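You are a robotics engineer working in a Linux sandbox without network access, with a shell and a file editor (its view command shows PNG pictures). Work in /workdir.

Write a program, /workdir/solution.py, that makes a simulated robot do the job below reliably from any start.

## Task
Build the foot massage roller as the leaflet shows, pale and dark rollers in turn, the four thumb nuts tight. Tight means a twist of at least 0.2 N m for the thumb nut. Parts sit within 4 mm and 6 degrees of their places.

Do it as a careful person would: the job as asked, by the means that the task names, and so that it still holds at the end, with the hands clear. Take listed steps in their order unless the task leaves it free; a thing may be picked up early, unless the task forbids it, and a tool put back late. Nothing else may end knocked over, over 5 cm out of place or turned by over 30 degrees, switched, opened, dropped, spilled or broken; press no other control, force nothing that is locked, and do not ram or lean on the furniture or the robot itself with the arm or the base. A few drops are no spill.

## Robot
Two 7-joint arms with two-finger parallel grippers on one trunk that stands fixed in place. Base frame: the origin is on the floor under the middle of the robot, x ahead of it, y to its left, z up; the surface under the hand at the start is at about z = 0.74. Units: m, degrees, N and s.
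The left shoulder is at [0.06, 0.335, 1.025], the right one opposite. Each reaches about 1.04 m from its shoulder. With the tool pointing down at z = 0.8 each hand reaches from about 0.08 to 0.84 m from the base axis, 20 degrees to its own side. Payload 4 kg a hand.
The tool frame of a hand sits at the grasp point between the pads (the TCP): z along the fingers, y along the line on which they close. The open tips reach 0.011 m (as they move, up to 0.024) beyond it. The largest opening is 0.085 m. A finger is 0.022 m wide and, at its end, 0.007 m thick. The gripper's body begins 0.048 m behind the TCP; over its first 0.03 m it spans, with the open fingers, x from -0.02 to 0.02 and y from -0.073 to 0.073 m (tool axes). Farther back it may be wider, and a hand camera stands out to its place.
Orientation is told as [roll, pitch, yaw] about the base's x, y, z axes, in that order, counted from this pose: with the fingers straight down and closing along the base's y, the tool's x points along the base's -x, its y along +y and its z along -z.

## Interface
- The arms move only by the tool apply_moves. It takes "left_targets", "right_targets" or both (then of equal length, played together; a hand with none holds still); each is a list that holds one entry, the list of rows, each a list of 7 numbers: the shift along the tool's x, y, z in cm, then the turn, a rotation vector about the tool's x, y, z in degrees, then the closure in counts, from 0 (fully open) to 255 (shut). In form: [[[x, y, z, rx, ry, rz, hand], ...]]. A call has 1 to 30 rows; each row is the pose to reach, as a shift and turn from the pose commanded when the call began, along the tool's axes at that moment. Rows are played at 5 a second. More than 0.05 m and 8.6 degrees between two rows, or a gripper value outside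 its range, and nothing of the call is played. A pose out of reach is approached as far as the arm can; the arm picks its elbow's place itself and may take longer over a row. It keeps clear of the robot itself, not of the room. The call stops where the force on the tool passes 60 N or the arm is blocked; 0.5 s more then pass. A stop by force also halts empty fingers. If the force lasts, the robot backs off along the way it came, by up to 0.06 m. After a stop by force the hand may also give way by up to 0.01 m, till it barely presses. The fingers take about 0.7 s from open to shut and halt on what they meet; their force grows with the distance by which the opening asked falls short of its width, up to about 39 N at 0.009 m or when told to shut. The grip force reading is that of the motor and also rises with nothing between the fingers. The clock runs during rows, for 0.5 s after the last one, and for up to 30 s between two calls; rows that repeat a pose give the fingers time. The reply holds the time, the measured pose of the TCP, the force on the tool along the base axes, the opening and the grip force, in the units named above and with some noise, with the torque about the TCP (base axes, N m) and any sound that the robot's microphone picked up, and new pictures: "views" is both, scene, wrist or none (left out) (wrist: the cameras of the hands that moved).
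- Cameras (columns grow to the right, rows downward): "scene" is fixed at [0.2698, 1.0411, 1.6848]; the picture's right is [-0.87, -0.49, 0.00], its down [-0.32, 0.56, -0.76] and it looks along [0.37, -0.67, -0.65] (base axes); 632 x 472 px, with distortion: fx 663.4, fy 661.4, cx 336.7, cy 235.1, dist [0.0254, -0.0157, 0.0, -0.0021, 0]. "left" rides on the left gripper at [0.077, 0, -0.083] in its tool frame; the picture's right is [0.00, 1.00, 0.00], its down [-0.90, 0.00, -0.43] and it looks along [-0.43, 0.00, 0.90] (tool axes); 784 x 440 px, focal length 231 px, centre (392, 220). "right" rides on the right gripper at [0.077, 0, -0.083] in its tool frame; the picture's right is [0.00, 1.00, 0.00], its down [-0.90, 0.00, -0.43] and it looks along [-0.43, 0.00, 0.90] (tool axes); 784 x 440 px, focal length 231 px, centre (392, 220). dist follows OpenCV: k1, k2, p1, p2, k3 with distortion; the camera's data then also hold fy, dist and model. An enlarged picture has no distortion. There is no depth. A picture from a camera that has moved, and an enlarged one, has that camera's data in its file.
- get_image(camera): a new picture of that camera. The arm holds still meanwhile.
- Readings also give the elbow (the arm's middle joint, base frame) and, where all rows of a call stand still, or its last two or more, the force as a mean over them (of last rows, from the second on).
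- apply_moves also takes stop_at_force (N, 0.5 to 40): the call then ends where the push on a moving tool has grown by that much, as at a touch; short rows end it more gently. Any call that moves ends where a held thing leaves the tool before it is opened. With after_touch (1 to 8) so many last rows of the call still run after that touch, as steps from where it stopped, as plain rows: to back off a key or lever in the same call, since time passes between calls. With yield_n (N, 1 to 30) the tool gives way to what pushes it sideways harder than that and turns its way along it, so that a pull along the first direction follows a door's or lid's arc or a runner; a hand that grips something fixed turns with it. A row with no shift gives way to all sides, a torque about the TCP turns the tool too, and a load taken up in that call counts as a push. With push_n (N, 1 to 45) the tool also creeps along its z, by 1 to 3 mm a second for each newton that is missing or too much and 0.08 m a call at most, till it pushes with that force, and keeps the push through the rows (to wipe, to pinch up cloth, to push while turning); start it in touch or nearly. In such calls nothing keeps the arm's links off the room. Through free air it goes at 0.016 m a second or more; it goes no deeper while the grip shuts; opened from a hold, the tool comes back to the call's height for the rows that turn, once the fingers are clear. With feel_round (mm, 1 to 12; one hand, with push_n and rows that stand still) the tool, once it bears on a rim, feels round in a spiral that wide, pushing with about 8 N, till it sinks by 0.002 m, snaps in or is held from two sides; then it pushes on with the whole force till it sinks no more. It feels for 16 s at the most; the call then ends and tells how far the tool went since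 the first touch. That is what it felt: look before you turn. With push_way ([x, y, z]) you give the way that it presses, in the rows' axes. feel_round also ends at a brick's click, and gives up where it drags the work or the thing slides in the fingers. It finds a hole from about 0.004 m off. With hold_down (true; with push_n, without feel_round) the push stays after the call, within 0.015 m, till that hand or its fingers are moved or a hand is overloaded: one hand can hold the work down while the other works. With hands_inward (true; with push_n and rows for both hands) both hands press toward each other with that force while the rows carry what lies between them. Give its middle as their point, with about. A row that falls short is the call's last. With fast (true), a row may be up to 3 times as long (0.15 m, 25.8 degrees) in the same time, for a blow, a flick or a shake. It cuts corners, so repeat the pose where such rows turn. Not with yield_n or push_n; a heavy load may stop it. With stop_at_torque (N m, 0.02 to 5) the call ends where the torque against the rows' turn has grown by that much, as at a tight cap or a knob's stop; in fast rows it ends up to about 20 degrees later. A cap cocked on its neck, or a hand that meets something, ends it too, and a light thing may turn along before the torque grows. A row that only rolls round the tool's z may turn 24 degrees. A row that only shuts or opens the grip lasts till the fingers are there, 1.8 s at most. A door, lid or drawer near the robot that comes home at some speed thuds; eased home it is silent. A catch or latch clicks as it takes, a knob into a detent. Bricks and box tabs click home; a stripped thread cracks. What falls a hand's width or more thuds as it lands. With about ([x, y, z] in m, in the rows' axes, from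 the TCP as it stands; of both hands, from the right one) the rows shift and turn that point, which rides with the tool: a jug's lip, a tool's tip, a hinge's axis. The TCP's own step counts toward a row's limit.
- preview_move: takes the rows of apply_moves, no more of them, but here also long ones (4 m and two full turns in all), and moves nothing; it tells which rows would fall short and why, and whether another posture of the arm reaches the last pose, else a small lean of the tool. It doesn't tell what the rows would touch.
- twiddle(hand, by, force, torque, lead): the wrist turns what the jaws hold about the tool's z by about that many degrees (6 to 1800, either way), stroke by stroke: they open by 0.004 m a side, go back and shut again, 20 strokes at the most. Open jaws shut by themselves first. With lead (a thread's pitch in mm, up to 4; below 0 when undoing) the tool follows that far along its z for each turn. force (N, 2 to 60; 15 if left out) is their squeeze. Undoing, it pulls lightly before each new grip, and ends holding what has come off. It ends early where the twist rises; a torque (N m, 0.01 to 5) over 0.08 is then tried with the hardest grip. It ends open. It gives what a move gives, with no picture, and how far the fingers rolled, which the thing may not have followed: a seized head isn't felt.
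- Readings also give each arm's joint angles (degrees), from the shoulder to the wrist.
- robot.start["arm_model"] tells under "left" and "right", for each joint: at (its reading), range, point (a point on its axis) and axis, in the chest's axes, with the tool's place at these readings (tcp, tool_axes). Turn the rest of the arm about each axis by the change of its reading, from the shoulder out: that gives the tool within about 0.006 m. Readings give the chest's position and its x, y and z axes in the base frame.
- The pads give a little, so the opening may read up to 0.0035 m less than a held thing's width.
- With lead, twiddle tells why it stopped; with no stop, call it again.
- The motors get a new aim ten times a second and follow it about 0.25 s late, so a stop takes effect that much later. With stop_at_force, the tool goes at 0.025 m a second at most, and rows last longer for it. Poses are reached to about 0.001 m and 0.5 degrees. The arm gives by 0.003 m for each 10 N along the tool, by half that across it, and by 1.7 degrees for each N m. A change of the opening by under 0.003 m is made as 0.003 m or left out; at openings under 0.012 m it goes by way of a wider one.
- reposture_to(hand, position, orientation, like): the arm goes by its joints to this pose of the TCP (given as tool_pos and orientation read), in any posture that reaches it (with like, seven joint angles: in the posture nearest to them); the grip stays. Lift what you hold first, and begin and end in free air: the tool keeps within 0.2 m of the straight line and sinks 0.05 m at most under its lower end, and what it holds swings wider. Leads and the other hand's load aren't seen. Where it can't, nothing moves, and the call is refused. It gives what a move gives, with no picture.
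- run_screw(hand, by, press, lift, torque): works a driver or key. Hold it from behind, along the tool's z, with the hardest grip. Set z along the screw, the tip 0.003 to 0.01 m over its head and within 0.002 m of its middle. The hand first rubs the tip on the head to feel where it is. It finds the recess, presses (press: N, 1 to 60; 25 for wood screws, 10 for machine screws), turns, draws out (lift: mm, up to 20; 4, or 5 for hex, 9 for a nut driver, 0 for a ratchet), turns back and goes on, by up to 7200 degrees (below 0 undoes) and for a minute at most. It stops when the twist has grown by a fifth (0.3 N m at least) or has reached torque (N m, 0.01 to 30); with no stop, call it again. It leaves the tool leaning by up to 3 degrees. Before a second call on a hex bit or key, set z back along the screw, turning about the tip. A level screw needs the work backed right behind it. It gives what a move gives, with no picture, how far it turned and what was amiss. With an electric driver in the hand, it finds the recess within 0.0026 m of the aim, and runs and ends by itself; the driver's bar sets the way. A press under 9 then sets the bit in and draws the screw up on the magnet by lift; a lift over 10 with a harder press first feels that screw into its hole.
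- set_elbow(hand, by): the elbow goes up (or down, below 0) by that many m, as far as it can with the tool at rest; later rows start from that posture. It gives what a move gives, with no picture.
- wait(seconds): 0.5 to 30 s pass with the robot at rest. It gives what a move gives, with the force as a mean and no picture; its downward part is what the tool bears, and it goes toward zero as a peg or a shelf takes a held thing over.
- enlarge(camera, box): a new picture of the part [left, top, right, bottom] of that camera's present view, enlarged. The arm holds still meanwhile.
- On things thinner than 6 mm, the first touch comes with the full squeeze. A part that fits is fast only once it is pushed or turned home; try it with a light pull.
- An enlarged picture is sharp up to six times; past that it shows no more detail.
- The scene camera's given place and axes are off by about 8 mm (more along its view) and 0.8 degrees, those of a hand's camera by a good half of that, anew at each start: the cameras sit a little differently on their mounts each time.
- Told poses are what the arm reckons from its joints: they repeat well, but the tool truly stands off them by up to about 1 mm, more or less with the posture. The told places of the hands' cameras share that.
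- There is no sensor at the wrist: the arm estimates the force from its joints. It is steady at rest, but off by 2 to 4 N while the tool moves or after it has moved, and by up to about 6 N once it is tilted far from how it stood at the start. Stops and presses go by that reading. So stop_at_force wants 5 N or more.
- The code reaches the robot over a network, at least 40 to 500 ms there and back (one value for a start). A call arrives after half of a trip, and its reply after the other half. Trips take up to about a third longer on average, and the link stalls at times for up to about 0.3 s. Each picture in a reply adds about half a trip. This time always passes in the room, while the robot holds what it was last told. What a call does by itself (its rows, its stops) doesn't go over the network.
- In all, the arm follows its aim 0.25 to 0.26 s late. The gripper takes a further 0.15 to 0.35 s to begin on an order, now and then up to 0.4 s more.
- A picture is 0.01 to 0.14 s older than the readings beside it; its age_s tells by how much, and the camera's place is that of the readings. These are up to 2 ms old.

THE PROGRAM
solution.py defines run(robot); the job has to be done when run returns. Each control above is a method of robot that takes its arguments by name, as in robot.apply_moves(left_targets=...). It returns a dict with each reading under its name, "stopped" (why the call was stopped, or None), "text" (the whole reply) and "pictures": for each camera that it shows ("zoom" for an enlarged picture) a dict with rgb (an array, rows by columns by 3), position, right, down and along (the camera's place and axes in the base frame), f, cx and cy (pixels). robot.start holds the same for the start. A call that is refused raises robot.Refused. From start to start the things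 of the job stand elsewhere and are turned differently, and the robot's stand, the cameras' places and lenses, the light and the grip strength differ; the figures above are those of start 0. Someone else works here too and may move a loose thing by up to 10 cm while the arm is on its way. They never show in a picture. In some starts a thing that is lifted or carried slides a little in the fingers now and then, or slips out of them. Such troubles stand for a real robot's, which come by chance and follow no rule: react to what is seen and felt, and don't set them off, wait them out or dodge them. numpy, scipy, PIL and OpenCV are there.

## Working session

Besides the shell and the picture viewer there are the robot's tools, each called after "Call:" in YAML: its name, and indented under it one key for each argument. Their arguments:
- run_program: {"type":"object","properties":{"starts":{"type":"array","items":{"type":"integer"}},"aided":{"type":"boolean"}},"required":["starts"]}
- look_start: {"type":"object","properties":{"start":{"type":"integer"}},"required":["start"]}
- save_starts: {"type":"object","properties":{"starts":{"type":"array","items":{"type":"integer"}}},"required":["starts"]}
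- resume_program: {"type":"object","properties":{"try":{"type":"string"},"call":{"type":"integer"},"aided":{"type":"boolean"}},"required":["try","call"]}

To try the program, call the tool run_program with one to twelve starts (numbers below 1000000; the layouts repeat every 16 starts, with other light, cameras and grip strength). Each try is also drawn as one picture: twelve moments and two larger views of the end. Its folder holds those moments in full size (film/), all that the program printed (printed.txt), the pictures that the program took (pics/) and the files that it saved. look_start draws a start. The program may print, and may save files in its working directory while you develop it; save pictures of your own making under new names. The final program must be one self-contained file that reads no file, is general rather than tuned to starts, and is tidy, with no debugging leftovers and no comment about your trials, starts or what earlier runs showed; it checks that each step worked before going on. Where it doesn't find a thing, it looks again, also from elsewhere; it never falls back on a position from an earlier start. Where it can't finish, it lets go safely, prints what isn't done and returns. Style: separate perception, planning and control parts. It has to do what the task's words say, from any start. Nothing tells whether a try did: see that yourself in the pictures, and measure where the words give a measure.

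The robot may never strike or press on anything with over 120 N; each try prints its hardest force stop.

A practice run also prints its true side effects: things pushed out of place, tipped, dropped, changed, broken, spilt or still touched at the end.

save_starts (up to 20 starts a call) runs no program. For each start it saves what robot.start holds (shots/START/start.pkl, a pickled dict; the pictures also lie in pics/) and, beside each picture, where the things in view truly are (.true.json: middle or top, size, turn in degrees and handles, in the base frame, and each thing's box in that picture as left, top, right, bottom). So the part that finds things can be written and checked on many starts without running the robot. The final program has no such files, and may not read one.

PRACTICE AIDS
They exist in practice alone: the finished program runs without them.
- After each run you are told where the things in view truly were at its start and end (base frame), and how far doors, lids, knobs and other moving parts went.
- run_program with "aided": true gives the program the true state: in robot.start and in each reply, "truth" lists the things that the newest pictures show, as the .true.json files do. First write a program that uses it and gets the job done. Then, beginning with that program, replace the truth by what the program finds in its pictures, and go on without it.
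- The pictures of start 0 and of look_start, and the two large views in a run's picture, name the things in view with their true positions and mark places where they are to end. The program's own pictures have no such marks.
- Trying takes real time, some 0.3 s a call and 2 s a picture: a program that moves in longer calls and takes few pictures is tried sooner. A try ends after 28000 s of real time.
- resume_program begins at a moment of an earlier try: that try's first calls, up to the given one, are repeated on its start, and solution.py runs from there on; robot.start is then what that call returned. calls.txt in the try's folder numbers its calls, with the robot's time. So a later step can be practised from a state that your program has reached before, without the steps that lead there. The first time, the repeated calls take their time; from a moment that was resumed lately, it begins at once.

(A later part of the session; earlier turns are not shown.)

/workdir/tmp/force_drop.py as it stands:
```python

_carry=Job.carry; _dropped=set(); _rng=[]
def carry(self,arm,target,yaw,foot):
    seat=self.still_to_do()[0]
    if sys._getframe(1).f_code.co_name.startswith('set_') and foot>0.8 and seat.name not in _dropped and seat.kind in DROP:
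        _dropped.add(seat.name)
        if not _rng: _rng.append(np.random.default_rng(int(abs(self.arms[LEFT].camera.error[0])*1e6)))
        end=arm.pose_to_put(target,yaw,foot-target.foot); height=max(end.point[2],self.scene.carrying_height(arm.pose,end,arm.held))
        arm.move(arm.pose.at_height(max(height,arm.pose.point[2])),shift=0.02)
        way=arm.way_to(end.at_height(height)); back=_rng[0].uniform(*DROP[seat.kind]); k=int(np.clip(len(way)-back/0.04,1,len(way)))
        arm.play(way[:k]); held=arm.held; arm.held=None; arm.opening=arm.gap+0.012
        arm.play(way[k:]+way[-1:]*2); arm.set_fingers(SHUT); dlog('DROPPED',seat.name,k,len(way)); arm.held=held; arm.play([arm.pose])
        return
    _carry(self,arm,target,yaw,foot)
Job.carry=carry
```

```bash
cd /workdir; ls; wc -l src/*; cat build.sh; cat tmp/mk_drop.sh; cat tmp/t59.py
```

```text
build.sh
devlib.py
exp.py
mont.py
pics
replay.py
runs
shots
solution.py
src
src_bak_ctx4
src_bak_ctx5
src_bak_ctx6
src_bak_ctx7
start0
tmp
  147 src/a_kit.py
  509 src/b_see.py
  472 src/c_plan.py
  182 src/d_control.py
  447 src/e_job.py
   72 src/z_dev.py
 1829 total
#!/bin/bash
cd /workdir; cat src/a_kit.py src/b_see.py src/c_plan.py src/d_control.py src/e_job.py > solution.py
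[ "$1" = dev ] && cat src/z_dev.py >> solution.py
python3 -c "import ast;ast.parse(open('solution.py').read())"; python3 -m pyflakes solution.py 2>/dev/null; wc -l solution.py
#!/bin/bash
cd /workdir; ./build.sh dev; cat tmp/force_drop.py >> solution.py
cat >> solution.py <<'F'
DROP={'pale':(0,0.24),'dark':(0,0.24),'rail':(0,0.3)}
Job.still_to_do=lambda self:[s for s in SEATS[:9] if s not in self.scene.filled]
F
from st import *
# posture of every known beam in the stock cases
for f in sorted(glob.glob('stock/045*')):
    s,V,m,r,T=load(f); out=[]
    for p in [p for p in s.things() if p.kind=='rail']:
        W=nearest(V,p)
        if np.linalg.norm((W[0].eye-p.centre)[:2])>0.2: continue
        O=[o for o in s.things() if o is not p]; sc=[]
        for po in (0,1):
            t=lying('rail',*p.centre[:2],p.yaw,p.foot-TABLE,po); fit([t],W,O,ANYHOW,0.010); sc.append(support(t,W,O))
        out.append(f"z{p.centre[2]:.3f} {sc[0]:.2f}/{sc[1]:.2f}")
    if out: print(f[10:-4],*out,end=' | ')
```

```bash
cd /workdir; cat src/a_kit.py src/b_see.py
```

```text
"""Builds the foot massage roller with two arms and their hand cameras.

Lengths are in metres, angles in degrees, places in the robot's base frame.
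"""
from contextlib import suppress
from dataclasses import dataclass, replace
from functools import cache
from itertools import product

import cv2
import numpy as np
from scipy.spatial.transform import Rotation

# --------------------------------------------------------------------------------------
# The kit and the gripper
# --------------------------------------------------------------------------------------

X, Y, UP = np.eye(3)
TABLE = 0.74
FEET = 0.002
STUD_X, STUD_Y, STUD_TIP = 0.128, 0.060, 0.810
NOTCHES = (-0.10, -0.05, 0.0, 0.05, 0.10)
KIT = {"bar": 2, "rail": 2, "pale": 3, "dark": 2, "nut": 4}
HALF = {
    "base": np.array([0.145, 0.075, 0.008]),
    "bar": np.array([0.145, 0.011, 0.015]),
    "rail": np.array([0.145, 0.011, 0.006]),
    "pale": np.array([0.047, 0.014, 0.014]),
    "dark": np.array([0.047, 0.014, 0.014]),
    "nut": np.array([0.013, 0.013, 0.007]),
    "stud": np.array([0.003, 0.003, 0.026]),
    "cradle": np.array([0.040, 0.025, 0.006]),
}
BEAMS, ROLLERS = ("bar", "rail"), ("pale", "dark")
CRADLE_LIFT = 0.008
UPRIGHT, ON_SIDE, ON_HEAD = range(3)


def unit(vectors):
    return vectors / np.linalg.norm(vectors, axis=-1, keepdims=True)


def dot(a, b):
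    return (a * b).sum(-1)


def spin(yaw):
    return Rotation.from_euler("z", yaw, degrees=True).as_matrix()


def wrap(angle, period=360.0):
    return (angle + period / 2) % period - period / 2


@dataclass(eq=False)
class Part:
    """A piece of the kit; its length lies along the first of its axes.

    A nut, bar or rail also has a posture: upright, on its side, or on its head.
    On its side, a nut's top faces along the first axis and a bar's along the second.
    """

    kind: str
    centre: np.ndarray
    axes: np.ndarray
    posture: int = UPRIGHT

    @property
    def half(self):
        if self.posture != ON_SIDE:
            return HALF[self.kind]
        return HALF[self.kind][[2, 1, 0] if self.kind == "nut" else [0, 2, 1]]

    @property
    def round(self):
        return self.kind == "nut" and self.posture != ON_SIDE

    @property
    def yaw(self):
        return np.degrees(np.arctan2(self.axes[1, 0], self.axes[0, 0]))

    @property
    def tilt(self):
        return np.degrees(np.arccos(np.clip(self.axes[2, 2], -1, 1)))

    def to_world(self, points):
        return np.asarray(points) @ self.axes.T + self.centre

    def to_local(self, points):
        return (points - self.centre) @ self.axes

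    @property
    def top(self):
        return self.centre[2] + np.abs(self.axes[2]) @ self.half

    @property
    def foot(self):
        return 2 * self.centre[2] - self.top

    @property
    def lies_flat(self):
        """Whether the part lies level on the table or on the rollers' rest."""
        return self.tilt < 4 and self.foot < TABLE + CRADLE_LIFT + 0.004

    def rim(self):
        """Points round the part's footprint."""
        corners = np.array([[1, 1, 0], [-1, 1, 0], [-1, -1, 0], [1, -1, 0]]) * self.half
        return self.to_world(np.linspace(corners, np.roll(corners, 1, 0), int(self.half[0] / 0.01) + 2).reshape(-1, 3))

    def distance(self, points):
        """How far points lie from the part's footprint as seen from above; below 0 inside it."""
        flat = np.abs((points - self.centre) @ spin(self.yaw))[..., :2]
        if self.round:
            return np.linalg.norm(flat, axis=-1) - self.half[0]
        beyond = flat - self.half[:2]
        return np.linalg.norm(np.maximum(beyond, 0), axis=-1) + np.minimum(beyond.max(-1), 0)

    def spacing(self, other):
        return min(self.distance(other.rim()).min(), other.distance(self.rim()).min())

    def overlaps(self, other):
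        """Whether two parts would take up the same room."""
        spine = self.to_world(np.outer(np.linspace(-0.8, 0.8, 25), self.half[0] * X))
        shared = np.minimum(spine[:, 2] + self.half[2], other.top) - np.maximum(spine[:, 2] - self.half[2], other.foot)
        return ((other.distance(spine) < 0.003) & (shared > 0.007)).any()


def lying(kind, x, y, yaw, lift=0.0, posture=UPRIGHT):
    """A part that lies level on the table, or that much above it."""
    part = Part(kind, np.array([x, y, TABLE + lift + (FEET if kind == "base" else 0.0)]), spin(yaw), posture)
    return replace(part, centre=part.centre + part.half[2] * UP)


def fingertip(gap):
    """How far the fingers reach beyond the TCP at an opening."""
    return np.interp(gap, [0.03, 0.06, 0.085], [0.024, 0.020, 0.011])


def gripper_blocks(gap):
    """The gripper as convex blocks: each is two faces (half x, least y, most y, z) in tool axes."""
    inner, tip = gap / 2, fingertip(gap)
    pad = (0.011, inner, inner + 0.007, tip), (0.011, inner, inner + 0.014, tip - 0.0375)
    knuckle = (0.014, inner, inner + 0.014, tip - 0.0375), (0.020, inner - 0.002, inner + 0.033, tip - 0.046)
    link = knuckle[1], (0.020, 0.008, 0.068, -0.070)
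    palm = (0.020, 0.0, 0.040, -0.054), (0.0375, 0.0, 0.073, -0.085)
    return [np.array([[sx * half, sy * y, z] for half, *ys, z in faces for sx in (-1, 1) for y in ys])
            for faces in (pad, knuckle, link, palm) for sy in (-1, 1)]


# --------------------------------------------------------------------------------------
# Perception
# --------------------------------------------------------------------------------------

SIDE, END, RIM, HOLE, NOTCH = range(5)
LYING = np.array([0.01, 0.01, 1e-5, 1e-5, 1e-5, 0.1])
ANYHOW = np.array([0.01, 0.01, 0.01, 1e-5, 0.1, 0.1])
TUMBLED = np.array([0.01, 0.01, 1e-5, 1e-5, 1e-5, 0.3])
RESTING = np.array([0.001, 0.001, 1e-5, 1e-5, 1e-5, 0.005])
SEATED = np.array([0.003, 0.003, 0.003, 1e-5, 0.03, 0.03])
LEAST_SUPPORT = {"base": 0.42, "bar": 0.55, "rail": 0.55, "pale": 0.35, "dark": 0.45, "nut": 0.4}
POSTURE_HANDICAP = {UPRIGHT: 0.0, ON_SIDE: -0.1, ON_HEAD: 0.18}
MOUNT_DOUBT = np.array([0.004, 0.004, 0.008, 0.008, 0.008, 0.008])


class Camera:
    """What is learnt about a hand camera: its error of mounting, and the table's colour in it."""

    def __init__(self):
        self.error = np.zeros(6)
        self.margin = 0.007
        self.table = None


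class View:
    """A picture of a hand camera, with the places of camera and gripper when it was taken."""

    def __init__(self, camera, picture, eye, gripper):
        self.camera, self.told_eye, self.gripper = camera, eye, gripper
        self.told_axes = Rotation.from_matrix(
            np.column_stack([picture[name] for name in ("right", "down", "along")])).as_matrix()
        self.rgb = cv2.GaussianBlur(picture["rgb"].astype(np.float32), (0, 0), 0.7) + 4
        self.focal, self.middle = picture["f"], np.array([picture["cx"], picture["cy"]]) - 0.5
        self.correct()

    def correct(self):
        """Takes over the camera's error of mounting, and marks what the gripper hides."""
        error = self.camera.error
        self.eye = self.told_eye + self.told_axes @ error[:3]
        self.axes = self.told_axes @ Rotation.from_rotvec(error[3:]).as_matrix()
        self.unhidden = np.ones(self.rgb.shape[:2], np.float32)
        around = self.camera.margin * np.array(list(product((-1, 1), (-1, 1), [0]))) @ self.axes.T
        for block in self.gripper:
            corners = self.project((block[:, None] + around).reshape(-1, 3))
            cv2.fillConvexPoly(self.unhidden, cv2.convexHull(corners.astype(np.int32)), 0)

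    def depth(self, points):
        return np.maximum((points - self.eye) @ self.axes[:, 2], 1e-3)

    def project(self, points):
        flat = (points - self.eye) @ self.axes[:, :2]
        return flat / self.depth(points)[..., None] * self.focal + self.middle

    def colours(self, pixels):
        return cv2.remap(self.rgb, np.clip(pixels, -9, 999).astype(np.float32), None,
                         cv2.INTER_LINEAR, borderMode=cv2.BORDER_REPLICATE)

    def shows(self, pixels):
        return cv2.remap(self.unhidden, np.clip(pixels, -9, 999).astype(np.float32), None,
                         cv2.INTER_NEAREST) > 0

    def tones(self, colours):
        """How much redder, yellower and lighter than the table the colours are."""
        red, green, blue = np.moveaxis(np.log(colours / self.camera.table), -1, 0)
        return red - green, green - blue, green


def floor_plan(middle, half, cell, z):
    """A level grid of points."""
    xs, ys = (np.arange(m - h, m + h, cell) for m, h in zip(middle, half))
    return np.stack(np.broadcast_arrays(xs[:, None], ys[None], z), -1)


def table_colour(views):
    """The table's colour: the least red of the common colours in front of the robot."""
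    grid = floor_plan((0.72, 0.0), (0.15, 0.5), 0.005, TABLE)
    colours = np.vstack([view.colours(view.project(grid))[view.shows(view.project(grid))] for view in views])
    redness = np.log(colours[:, 0] / colours[:, 1])
    return np.median(colours[redness < np.percentile(redness, 10) + 0.1], 0)


def ramp(values, zero, one):
    return np.clip((values - zero) / (one - zero), 0, 1)


def likeness(kind, red, yellow, light):
    """How well tones suit a kind of thing, from 0 to 1."""
    if kind == "table":
        return ramp(red, 0.24, 0.16) * ramp(yellow, 0.32, 0.22) * ramp(light, -1.9, -1.7)
    if kind == "assembly":
        return 1 - likeness("table", red, yellow, light)
    if kind == "rail":
        return ramp(red, 0.47, 0.56) * ramp(yellow, 0.6, 0.45)
    if kind == "dark":
        return ramp(red, 0.20, 0.30) * ramp(light, -0.3, -0.5) * ramp(yellow + 0.1 * light, 0.13, 0.03)
    if kind == "steel":
        return ramp(red, 0.05, 0.10) * ramp(red, 0.34, 0.28) * ramp(yellow, 0.02, -0.07)
    if kind == "nut":
        return np.maximum(ramp(yellow, 0.35, 0.5), ramp(light, 0.55, 0.7))
    return ramp(red, 0.18, 0.27) * ramp(red, 0.60, 0.50) * ramp(yellow, 0.55, 0.4) * ramp(yellow, -0.05, 0.03)


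def edge(points, tangent, face, other_face, radius, sort):
    """Rows that tell a rounded edge: the core's points, their tangent and the two faces that meet there."""
    columns = np.broadcast_arrays(points, tangent, face, other_face)
    return np.hstack([*columns, np.tile([radius, sort], (len(columns[0]), 1))])


def line(middle, way, half):
    return middle + np.outer(np.linspace(-half, half, max(int(half / 0.002), 4) + 2)[1:-1], way)


def ring(axis, count=24):
    """Radial and tangent directions round an axis."""
    angles = np.arange(count)[:, None] * 2 * np.pi / count
    radial = np.cos(angles) * np.roll(axis, 1) + np.sin(angles) * np.roll(axis, 2)
    return radial, np.cross(axis, radial)


def box_edges(half, radius):
    core = half - radius
    return [edge(line(core * (s * np.roll(way, 1) + t * np.roll(way, 2)), way, core @ way),
                 way, s * np.roll(way, 1), t * np.roll(way, 2), radius, SIDE if way[0] else END)
            for way, s, t in product(np.eye(3), (-1, 1), (-1, 1))]


def hole_edge(middle, radius):
    radial, tangent = ring(UP, 16)
    return edge(middle + radius * radial, tangent, UP, -radial, 0.0, HOLE)


def bar_edges(posture):
    """The edges of a bar, whose notches open upwards, sideways or downwards."""
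    half = lying("bar", 0, 0, 0, posture=posture).half
    opening, top = (UP, Y, -UP)[posture], half[2] * UP
    box = np.vstack(box_edges(half - [0.0003, 0.0, 0.0], 0.0005))
    edges = [box[(np.abs(box[:, :1] - NOTCHES).min(1) > 0.009) | (box[:, :3] @ opening < 0)]]
    if posture == ON_HEAD:
        return edges
    middle, length, width = (top, 0.010, 0.0058) if posture == UPRIGHT else (top + 0.009 * Y, 0.004, 0.0042)
    edges += [edge(line(middle + (notch + s * width) * X, Y, length), Y, UP, -s * X, 0.0, NOTCH)
              for notch, s in product(NOTCHES, (-1, 1))]
    if posture == ON_SIDE:
        edges += [edge(line(top + notch * X + 0.005 * Y, X, width), X, UP, Y, 0.0, NOTCH) for notch in NOTCHES]
    return edges


def nut_edges(posture):
    """The edges of a nut, which is a knurled disc on a narrower collar."""
    if posture == ON_SIDE:
        radial, tangent = ring(X, 32)
        edges = [edge(x * X + radius * radial, tangent, np.sign(x) * X, radial, 0.0, RIM if x == -0.007 else SIDE)
                 for x, radius in ((0.0068, 0.0126), (-0.003, 0.0126), (-0.007, 0.0086))]
        edges += [edge(-0.007 * X + 0.0086 * radial, tangent, radial, -X, 0.0, SIDE)]
        return edges + [edge(line(0.002 * X, X, 0.005), X, UP, s * Y, 0.0127, RIM) for s in (-1, 1)]
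    radial, tangent = ring(UP, 32)
    rims = ((0.0065, 0.0126),) if posture == UPRIGHT else ((0.003, 0.0126), (0.007, 0.0086))
    edges = [edge(z * UP + radius * radial, tangent, UP, radial, 0.0, RIM) for z, radius in rims]
    return edges + [hole_edge(0.007 * UP, 0.0025)]


@cache
def edge_model(kind, posture):
    """All edges of a kind of part that can show in a picture, in its own axes."""
    half = lying(kind, 0, 0, 0, posture=posture).half
    if kind == "base":
        edges = box_edges(half + [0.0001, 0.0002, 0.0], 0.003)
    elif kind in ROLLERS:
        radial, tangent = ring(X, 48)
        edges = [edge(s * 0.0438 * X + 0.0105 * radial, tangent, radial, s * X, 0.0035, END) for s in (-1, 1)]
        edges += [edge(line(0, X, 0.043), X, UP, s * Y, 0.013, RIM) for s in (-1, 1)]
    elif kind == "nut":
        edges = nut_edges(posture)
    elif kind == "rail":
        edges = box_edges(half + [0.0001, -0.0001, 0.0], 0.0015)
    else:
        edges = bar_edges(posture)
    if kind in BEAMS and posture != ON_SIDE:
        edges += [hole_edge(half[2] * UP + s * STUD_X * X, 0.0037) for s in (-1, 1)]
    return np.vstack(edges)


def behind(points, eye, part, others):
    """Which points of a part the others hide from the eye, or nearly."""
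    hidden = np.zeros(len(points), bool)
    for other in (other for other in others if other is not part):
        start = other.to_local(eye)
        ray = other.to_local(points) - start + 1e-12
        ends = (np.array([-1, 1])[:, None, None] * (other.half + [0.002, 0.002, 0.0]) - start) / ray
        enters, leaves = ends.min(0).max(1), ends.max(0).min(1)
        hidden |= (enters < leaves) & (enters < 0.99) & (leaves > 0)
    return hidden


def outline(part, view, others):
    """The points of a part's edges that a view should show, their outward normals and their sorts."""
    model = edge_model(part.kind, part.posture)
    points, tangent, face, other_face = np.split(model[:, :12], 4, axis=1)
    radius, sort = model[:, 12:].T
    sight = part.to_local(view.eye) - points
    two_sided = (sort == RIM) | (sort == HOLE)
    normals = unit(np.cross(tangent, sight))
    normals *= np.sign(dot(normals, other_face + face * ~two_sided[:, None]))[:, None]
    shown = np.where(two_sided, dot(face, sight) > 0, (dot(face, sight) > 0) != (dot(other_face, sight) > 0))
    points = part.to_world(points + normals * radius[:, None])
    shown &= view.shows(view.project(points)[None])[0] & (dot(unit(points - view.eye), view.axes[:, 2]) > 0.45)
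< truncated lines 356-387 >
...    values[np.arange(len(best)), best] for values in (before, here, after, peaks, on_table[:, 1:-1]))
    offset = steps[6:-6][best] + 0.25 * np.clip((after - before) / (2 * here - before - after + 1e-9), -1, 1)
    return offset, ramp(peak, 0.008, 0.025) * np.where(clear | (sorts >= HOLE), 1.0, 0.5)


def edge_terms(part, view, others, search):
    """Along a part's outline: sorts of edge, offsets to the picture, weights, and slopes by part and by camera."""
    points, normals, sorts = outline(part, view, others)
    if len(points) < 4:
        return sorts[:0], np.zeros(0), np.zeros(0), np.zeros((0, 6)), np.zeros((0, 6))
    pixels, scale = view.project(points), view.focal / view.depth(points)
    across = unit(normals @ view.axes[:, :2])
    span = np.clip(search * np.median(scale), 2.0, 24.0)
    offsets, weights = find_edges(view, part.kind, pixels, across, sorts, span)
    weights /= 1 + (offsets / max(span / 3, 0.6)) ** 2
    slopes = np.column_stack([across, -dot(across, pixels - view.middle) / view.focal]) @ view.axes.T * scale[:, None]
    by_part = np.hstack([slopes @ part.axes, np.cross(points - part.centre, slopes) @ part.axes])
    by_camera = -np.hstack([slopes @ view.axes, np.cross(points - view.eye, slopes) @ view.axes])
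    return sorts, offsets, weights, by_part, by_camera


def fit(parts, views, others=(), doubt=LYING, search=0.008, calibrate=False):
    """Shifts and turns parts, within the doubt on each of their axes, until their outlines lie on the views' edges.

    With calibrate, the error of the views' camera is found along with them.
    """
    camera = views[0].camera
    doubts = np.concatenate([MOUNT_DOUBT] + [doubt] * len(parts))
    gone = np.concatenate([camera.error * calibrate, np.zeros(6 * len(parts))])
    for share in (1, 1, 0.6, 0.4, 0.25, 0.15, 0.1, 0.0):
        normal, pull = np.diag(doubts ** -2.0), -gone / doubts ** 2
        for (index, part), view in product(enumerate(parts, 1), views):
            _, offsets, weights, by_part, by_camera = edge_terms(part, view, others, search * share)
            slopes, columns = np.hstack([by_camera * calibrate, by_part]), np.r_[0:6, 6 * index:6 * index + 6]
            normal[np.ix_(columns, columns)] += slopes.T * weights @ slopes
            pull[columns] += slopes.T @ (weights * offsets)
        step = np.linalg.solve(normal, pull)
        gone += step
        for part, change in zip(parts, step[6:].reshape(-1, 6)):
            part.centre = part.to_world(change[:3])
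            part.axes = part.axes @ Rotation.from_rotvec(change[3:]).as_matrix()
        if calibrate:
            camera.error = gone[:6].copy()
            for view in views:
                view.correct()


def support(part, views, others=()):
    """The share of a part's outline that the views bear out; the edges that fix it lengthwise count on their own."""
    terms = [edge_terms(part, view, others, 0.0) for view in views]
    sorts, offsets, weights = (np.concatenate([term[i] for term in terms]) for i in range(3))
    met = (np.abs(offsets) < 1.2) & (weights > 0.1)
    lengthwise = met[sorts == (END if part.kind != "bar" else NOTCH if part.posture == ON_SIDE else HOLE)]
    return min(met.sum() / max(len(met), 12), lengthwise.mean() + 0.2 if len(lengthwise) >= 4 else 1.0)


def top_view(kind, views, grid, cell):
    """How much each cell of a grid looks like a kind of part from all sides, and whether it was seen."""
    least, seen = np.ones(grid.shape[:2], np.float32), np.zeros(grid.shape[:2], bool)
    for view in views:
        pixels = view.project(grid)
        shown = view.shows(pixels) & (unit(view.eye - grid)[..., 2] > 0.6)
        like = likeness(kind, *view.tones(view.colours(pixels))).astype(np.float32)
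        like = cv2.GaussianBlur(like, (0, 0), 0.002 / cell)
        least = np.where(shown, np.minimum(least, like), least)
        seen |= shown
    return least * seen, seen


def ribbing(views, grid, cell):
    """The fine ups and downs of lightness on wood, from the view that looks most steeply on each cell."""
    best, steepest = np.zeros(grid.shape[:2], np.float32), np.zeros(grid.shape[:2])
    for view in views:
        pixels = view.project(grid)
        steep = unit(view.eye - grid)[..., 2] * view.shows(pixels)
        light = view.tones(view.colours(pixels))[2].astype(np.float32)
        ripple = np.clip(light - cv2.GaussianBlur(light, (0, 0), 0.003 / cell), -0.1, 0.1) * 10
        best, steepest = np.where(steep > steepest, ripple, best), np.maximum(steep, steepest)
    return best


def candidates(kind, views, middle, radius, lift=0.0, look=None):
    """Likely places of parts of a kind that lie at some height within a radius, best first."""
    length, width, height = HALF[kind]
    cell = 0.0015 if kind == "pale" else 0.002
    z = lying(kind, 0, 0, 0, lift).centre[2] + height * (0.8 if kind in ROLLERS else 1.0)
    grid = floor_plan(middle, np.add(radius, length + 0.02), cell, z)
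    like, seen = top_view(look or kind, views, grid, cell)
    ribs = [like * ribbing(views, grid, cell)] if kind == "pale" else []
    layers = np.dstack([like, seen, *ribs]).astype(np.float32)
    size, found = np.array(grid.shape[:2]) * cell / 2, []
    for yaw in [0] if kind == "nut" else range(-90, 90, 3 if length > 0.1 else 6):
        axes = spin(yaw)[:2, :2]
        local = floor_plan((0, 0), np.abs(axes.T) @ size, cell, 0.0)[..., :2]
        places = local @ axes.T + middle[:2]
        cells = (places - grid[0, 0, :2]) / cell
        turned = cv2.remap(layers, cells[..., ::-1].astype(np.float32), None, cv2.INTER_LINEAR)

        def mean(layer, along, across, shift=(0, 0)):
            box = [2 * int(half / cell) + 1 for half in (across, along)]
            return np.roll(cv2.blur(layer, box), np.rint(np.divide(shift, cell)).astype(int), (0, 1))

        def share(*box):
            sums = mean(turned[..., :2], *box)
            return sums[..., 0] / (sums[..., 1] + 0.1)

        ends = 0.3 * sum(share(0.003, width, (s * (length + 0.006), 0)) for s in (-1, 1))
        if kind == "pale":
            phase = local[..., :1] * 2 * np.pi * 6 / length - [0, np.pi / 2]
            waves = (turned[..., 2:] * np.cos(phase)).astype(np.float32)
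            score = 2 * np.linalg.norm(mean(waves, length, width - 0.003), axis=2) * (1 - ends)
        else:
            sides = [share(length, 0.003, (0, s * (width + 0.006))) for s in (-1, 1)]
            score = share(length - 0.002, width - 0.002) - np.maximum(*sides) - ends
        score *= (np.abs(places - middle[:2]) < radius).all(2)
        peaks = (score == cv2.dilate(score, np.ones((15, 15)))) & (score > 0.2)
        found += [(value, *place, yaw) for value, place in zip(score[peaks], places[peaks])]
    kept = []
    for value, x, y, yaw in sorted(found, reverse=True):
        part = lying(kind, x, y, yaw, lift)
        if not any(part.overlaps(other) for other in kept):
            kept.append(part)
    return kept[:8]


def looks_right(part, views, others=()):
    """Whether a part's top has the colour of its kind, and a pale roller its ribs, in the view that shows it best."""
    length, width, height = part.half
    if part.round:
        local = ring(UP)[0] * 0.007 + height * UP
    else:
        local = np.vstack([line(0.9 * height * UP + s * 0.4 * width * Y, X, length) for s in (-1, 0, 1)])
        local = np.vstack([local + 0.0013 * step * X for step in (-1, 0, 1)])
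    points = part.to_world(local)
    sights = [view.shows(view.project(points)[None])[0] & ~behind(points, view.eye, part, others) for view in views]
    view, shown = max(zip(views, sights), key=lambda pair: pair[1].sum() * unit(pair[0].eye - part.centre)[2])
    if shown.mean() < 0.2:
        return False
    tones = view.tones(view.colours(view.project(points[shown])[None])[0])
    if part.kind == "pale":
        waves = np.exp(2j * np.pi * local[shown, 0] * 6 / length)
        if abs(((tones[2] - tones[2].mean()) * waves).mean()) < 0.025:
            return False
    return likeness(part.kind, *tones).mean() > (0.25 if part.kind == "nut" and not part.round else 0.5)


def track(part, views, others, doubt=LYING, search=0.006):
    """Fits a part to the views if they show it near its place, and tells whether they do."""
    trial, others = replace(part), [other for other in others if other is not part]
    fit([trial], views, others, doubt, search)
    share = support(trial, views, others)
    plain = part.kind == "base" or (share > 0.7 and part.kind not in ROLLERS)
    if share < LEAST_SUPPORT[part.kind] or not (plain or looks_right(trial, views, others)):
        return False
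    part.centre, part.axes = trial.centre, trial.axes
    return True


def spill(part, views):
    """The share of a part's edges that would lie over bare table in the views, were the part a little smaller."""
    points = part.to_world(0.92 * edge_model(part.kind, part.posture)[:, :3])
    tones = [view.tones(view.colours(view.project(points)[None])) for view in views]
    return np.mean([likeness("table", red, yellow, light) * (light < 0.5) for red, yellow, light in tones])


def tell_beam_posture(beam, views, others):
    """Gives a bar or rail the posture that the views bear out best."""
    others = [other for other in others if other is not beam]
    ways = [(0, UPRIGHT), (0, ON_SIDE)] + [(180, ON_SIDE), (0, ON_HEAD)] * (beam.kind == "bar")
    trials = [lying(beam.kind, *beam.centre[:2], beam.yaw + turn, beam.foot - TABLE, posture) for turn, posture in ways]
    for trial in trials:
        fit([trial], views, others, ANYHOW, 0.010)
    best = max(trials, key=lambda trial: support(trial, views, others) - 0.06 * (trial.posture == ON_HEAD))
    beam.centre, beam.axes, beam.posture = best.centre, best.axes, best.posture


def tell_nut_posture(nut, views, others):
    """Gives a nut the posture that the views bear out best. From close by it mirrors too much to tell a rim."""
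    others = [other for other in others if other is not nut]
    afar = np.linalg.norm(views[0].eye - nut.centre) > 0.16
    ways = [(0, UPRIGHT), (0, ON_HEAD)] + [(yaw, ON_SIDE) for yaw in range(0, 360, 30) if afar]
    trials = [lying("nut", *nut.centre[:2], yaw, nut.foot - TABLE, posture) for yaw, posture in ways]
    for trial in trials:
        fit([trial], views, others, TUMBLED, 0.006)
    best = max(trials, key=lambda trial: support(trial, views, others) - 2 * afar * spill(trial, views)
               + POSTURE_HANDICAP[trial.posture] + 0.06 * (trial.posture == nut.posture))
    if afar or nut.round:
        nut.centre, nut.axes, nut.posture = best.centre, best.axes, best.posture


def axle_shown(roller, views):
    """The share of a roller's two axle ends at which the views show steel."""
    points = roller.to_world([line(s * 0.057 * X, X, 0.007) for s in (-1, 1)])
    shown = np.array([view.shows(view.project(points)) for view in views])
    steel = np.array([likeness("steel", *view.tones(view.colours(view.project(points)))) for view in views])
    return np.mean((steel * shown).sum(0) / (shown.sum(0) + 0.3))


def tell_roller_slant(roller, views, others):
    """Gives a roller that lies on other parts the place and slant that its edges and its axle bear out best."""
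    others = [other for other in others if other is not roller]
    guesses = [guess for lift in np.linspace(0.0, 0.06, 16)
               for guess in candidates(roller.kind, views, roller.centre[:2], np.full(2, 0.055), lift)
               if abs(roller.to_local(guess.centre)[1]) < 0.02
               and not any(guess.overlaps(other) for other in others if other.kind in ROLLERS)]
    slants = Rotation.from_rotvec(np.outer((-24, -12, 0, 12, 24), Y), degrees=True).as_matrix()
    trials = [replace(roller)] + [replace(guess, axes=guess.axes @ slant) for guess, slant in product(guesses, slants)]
    for trial in trials:
        fit([trial], views, others, ANYHOW)
    best = max(trials, key=lambda trial: support(trial, views, others) + axle_shown(trial, views))
    roller.centre, roller.axes = best.centre, best.axes


def picture_shift(part, moved, view):
    """By how many pixels the fore end of a part's top shifts in a view when the part moves."""
    end = part.half * [0.88, 0.0, 1.0]
    return np.linalg.norm(view.project(moved.to_world(end)) - view.project(part.to_world(end)))


def nearest(views, part):
    return sorted(views, key=lambda view: np.linalg.norm(view.eye - part.centre))[:4]


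def is_new(part, things, eye):
    """Whether a part is none of the known things, nor the double of one along the line of sight."""
    doubles = (behind(thing.centre[None], eye, thing, [part])[0] for thing in things if thing.kind == part.kind)
    return not (any(part.overlaps(thing) for thing in things) or any(doubles))


def lies_on_others(part, things):
    return any(thing.spacing(part) < 0 for thing in things if thing.kind not in ("nut", "cradle"))


def discover(kind, views, middle, radius, known):
    """Yields the loose parts of a kind within a radius that are not among the things known so far."""
    levels = (CRADLE_LIFT, 0.0) if kind in ROLLERS else (0.0,)
    for lift in (levels[0], 0.018, 0.038, 0.058):
        for part in candidates(kind, views, middle, radius, lift):
            close = nearest(views, part)
            rivals = [thing for thing in known() if kind not in ROLLERS or thing.kind in ROLLERS]
            if not is_new(part, rivals, close[0].eye):
                continue
            askew = kind in ROLLERS and lies_on_others(part, known())
            if kind == "nut":
                tell_nut_posture(part, close, known())
            elif kind in BEAMS:
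                tell_beam_posture(part, close, known())
            elif askew:
                tell_roller_slant(part, close, known())
            if not (track(part, close, known(), ANYHOW, 0.004 if askew else 0.010)
                    and looks_right(part, close, known()) and (not askew or axle_shown(part, close) > 0.3)):
                continue
            borne = any(thing.spacing(part) < 0 for thing in known() if thing.kind != "nut")
            level = min((lying(kind, *part.centre[:2], part.yaw, lift, part.posture) for lift in levels),
                        key=lambda lain: abs(lain.centre[2] - part.centre[2]))
            off_level = abs(level.foot - part.foot) + abs(level.top - part.top)
            if off_level < (0.026 if kind == "nut" and not borne else 0.010) and track(level, close, known()):
                part = level
            if (borne or abs(part.foot - TABLE - 0.004) < 0.009) and is_new(part, known(), close[0].eye):
                yield part


def bare_table(views, grid):
    """Which cells of a grid some view shows as bare table."""
    bare = np.zeros(grid.shape[:2], bool)
    for view in views:
        pixels = view.project(grid)
        red, yellow, light = view.tones(view.colours(pixels))
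        bare |= view.shows(pixels) & (red < 0.1) & (yellow < 0.25) & (light > -1.2)
    return bare
```

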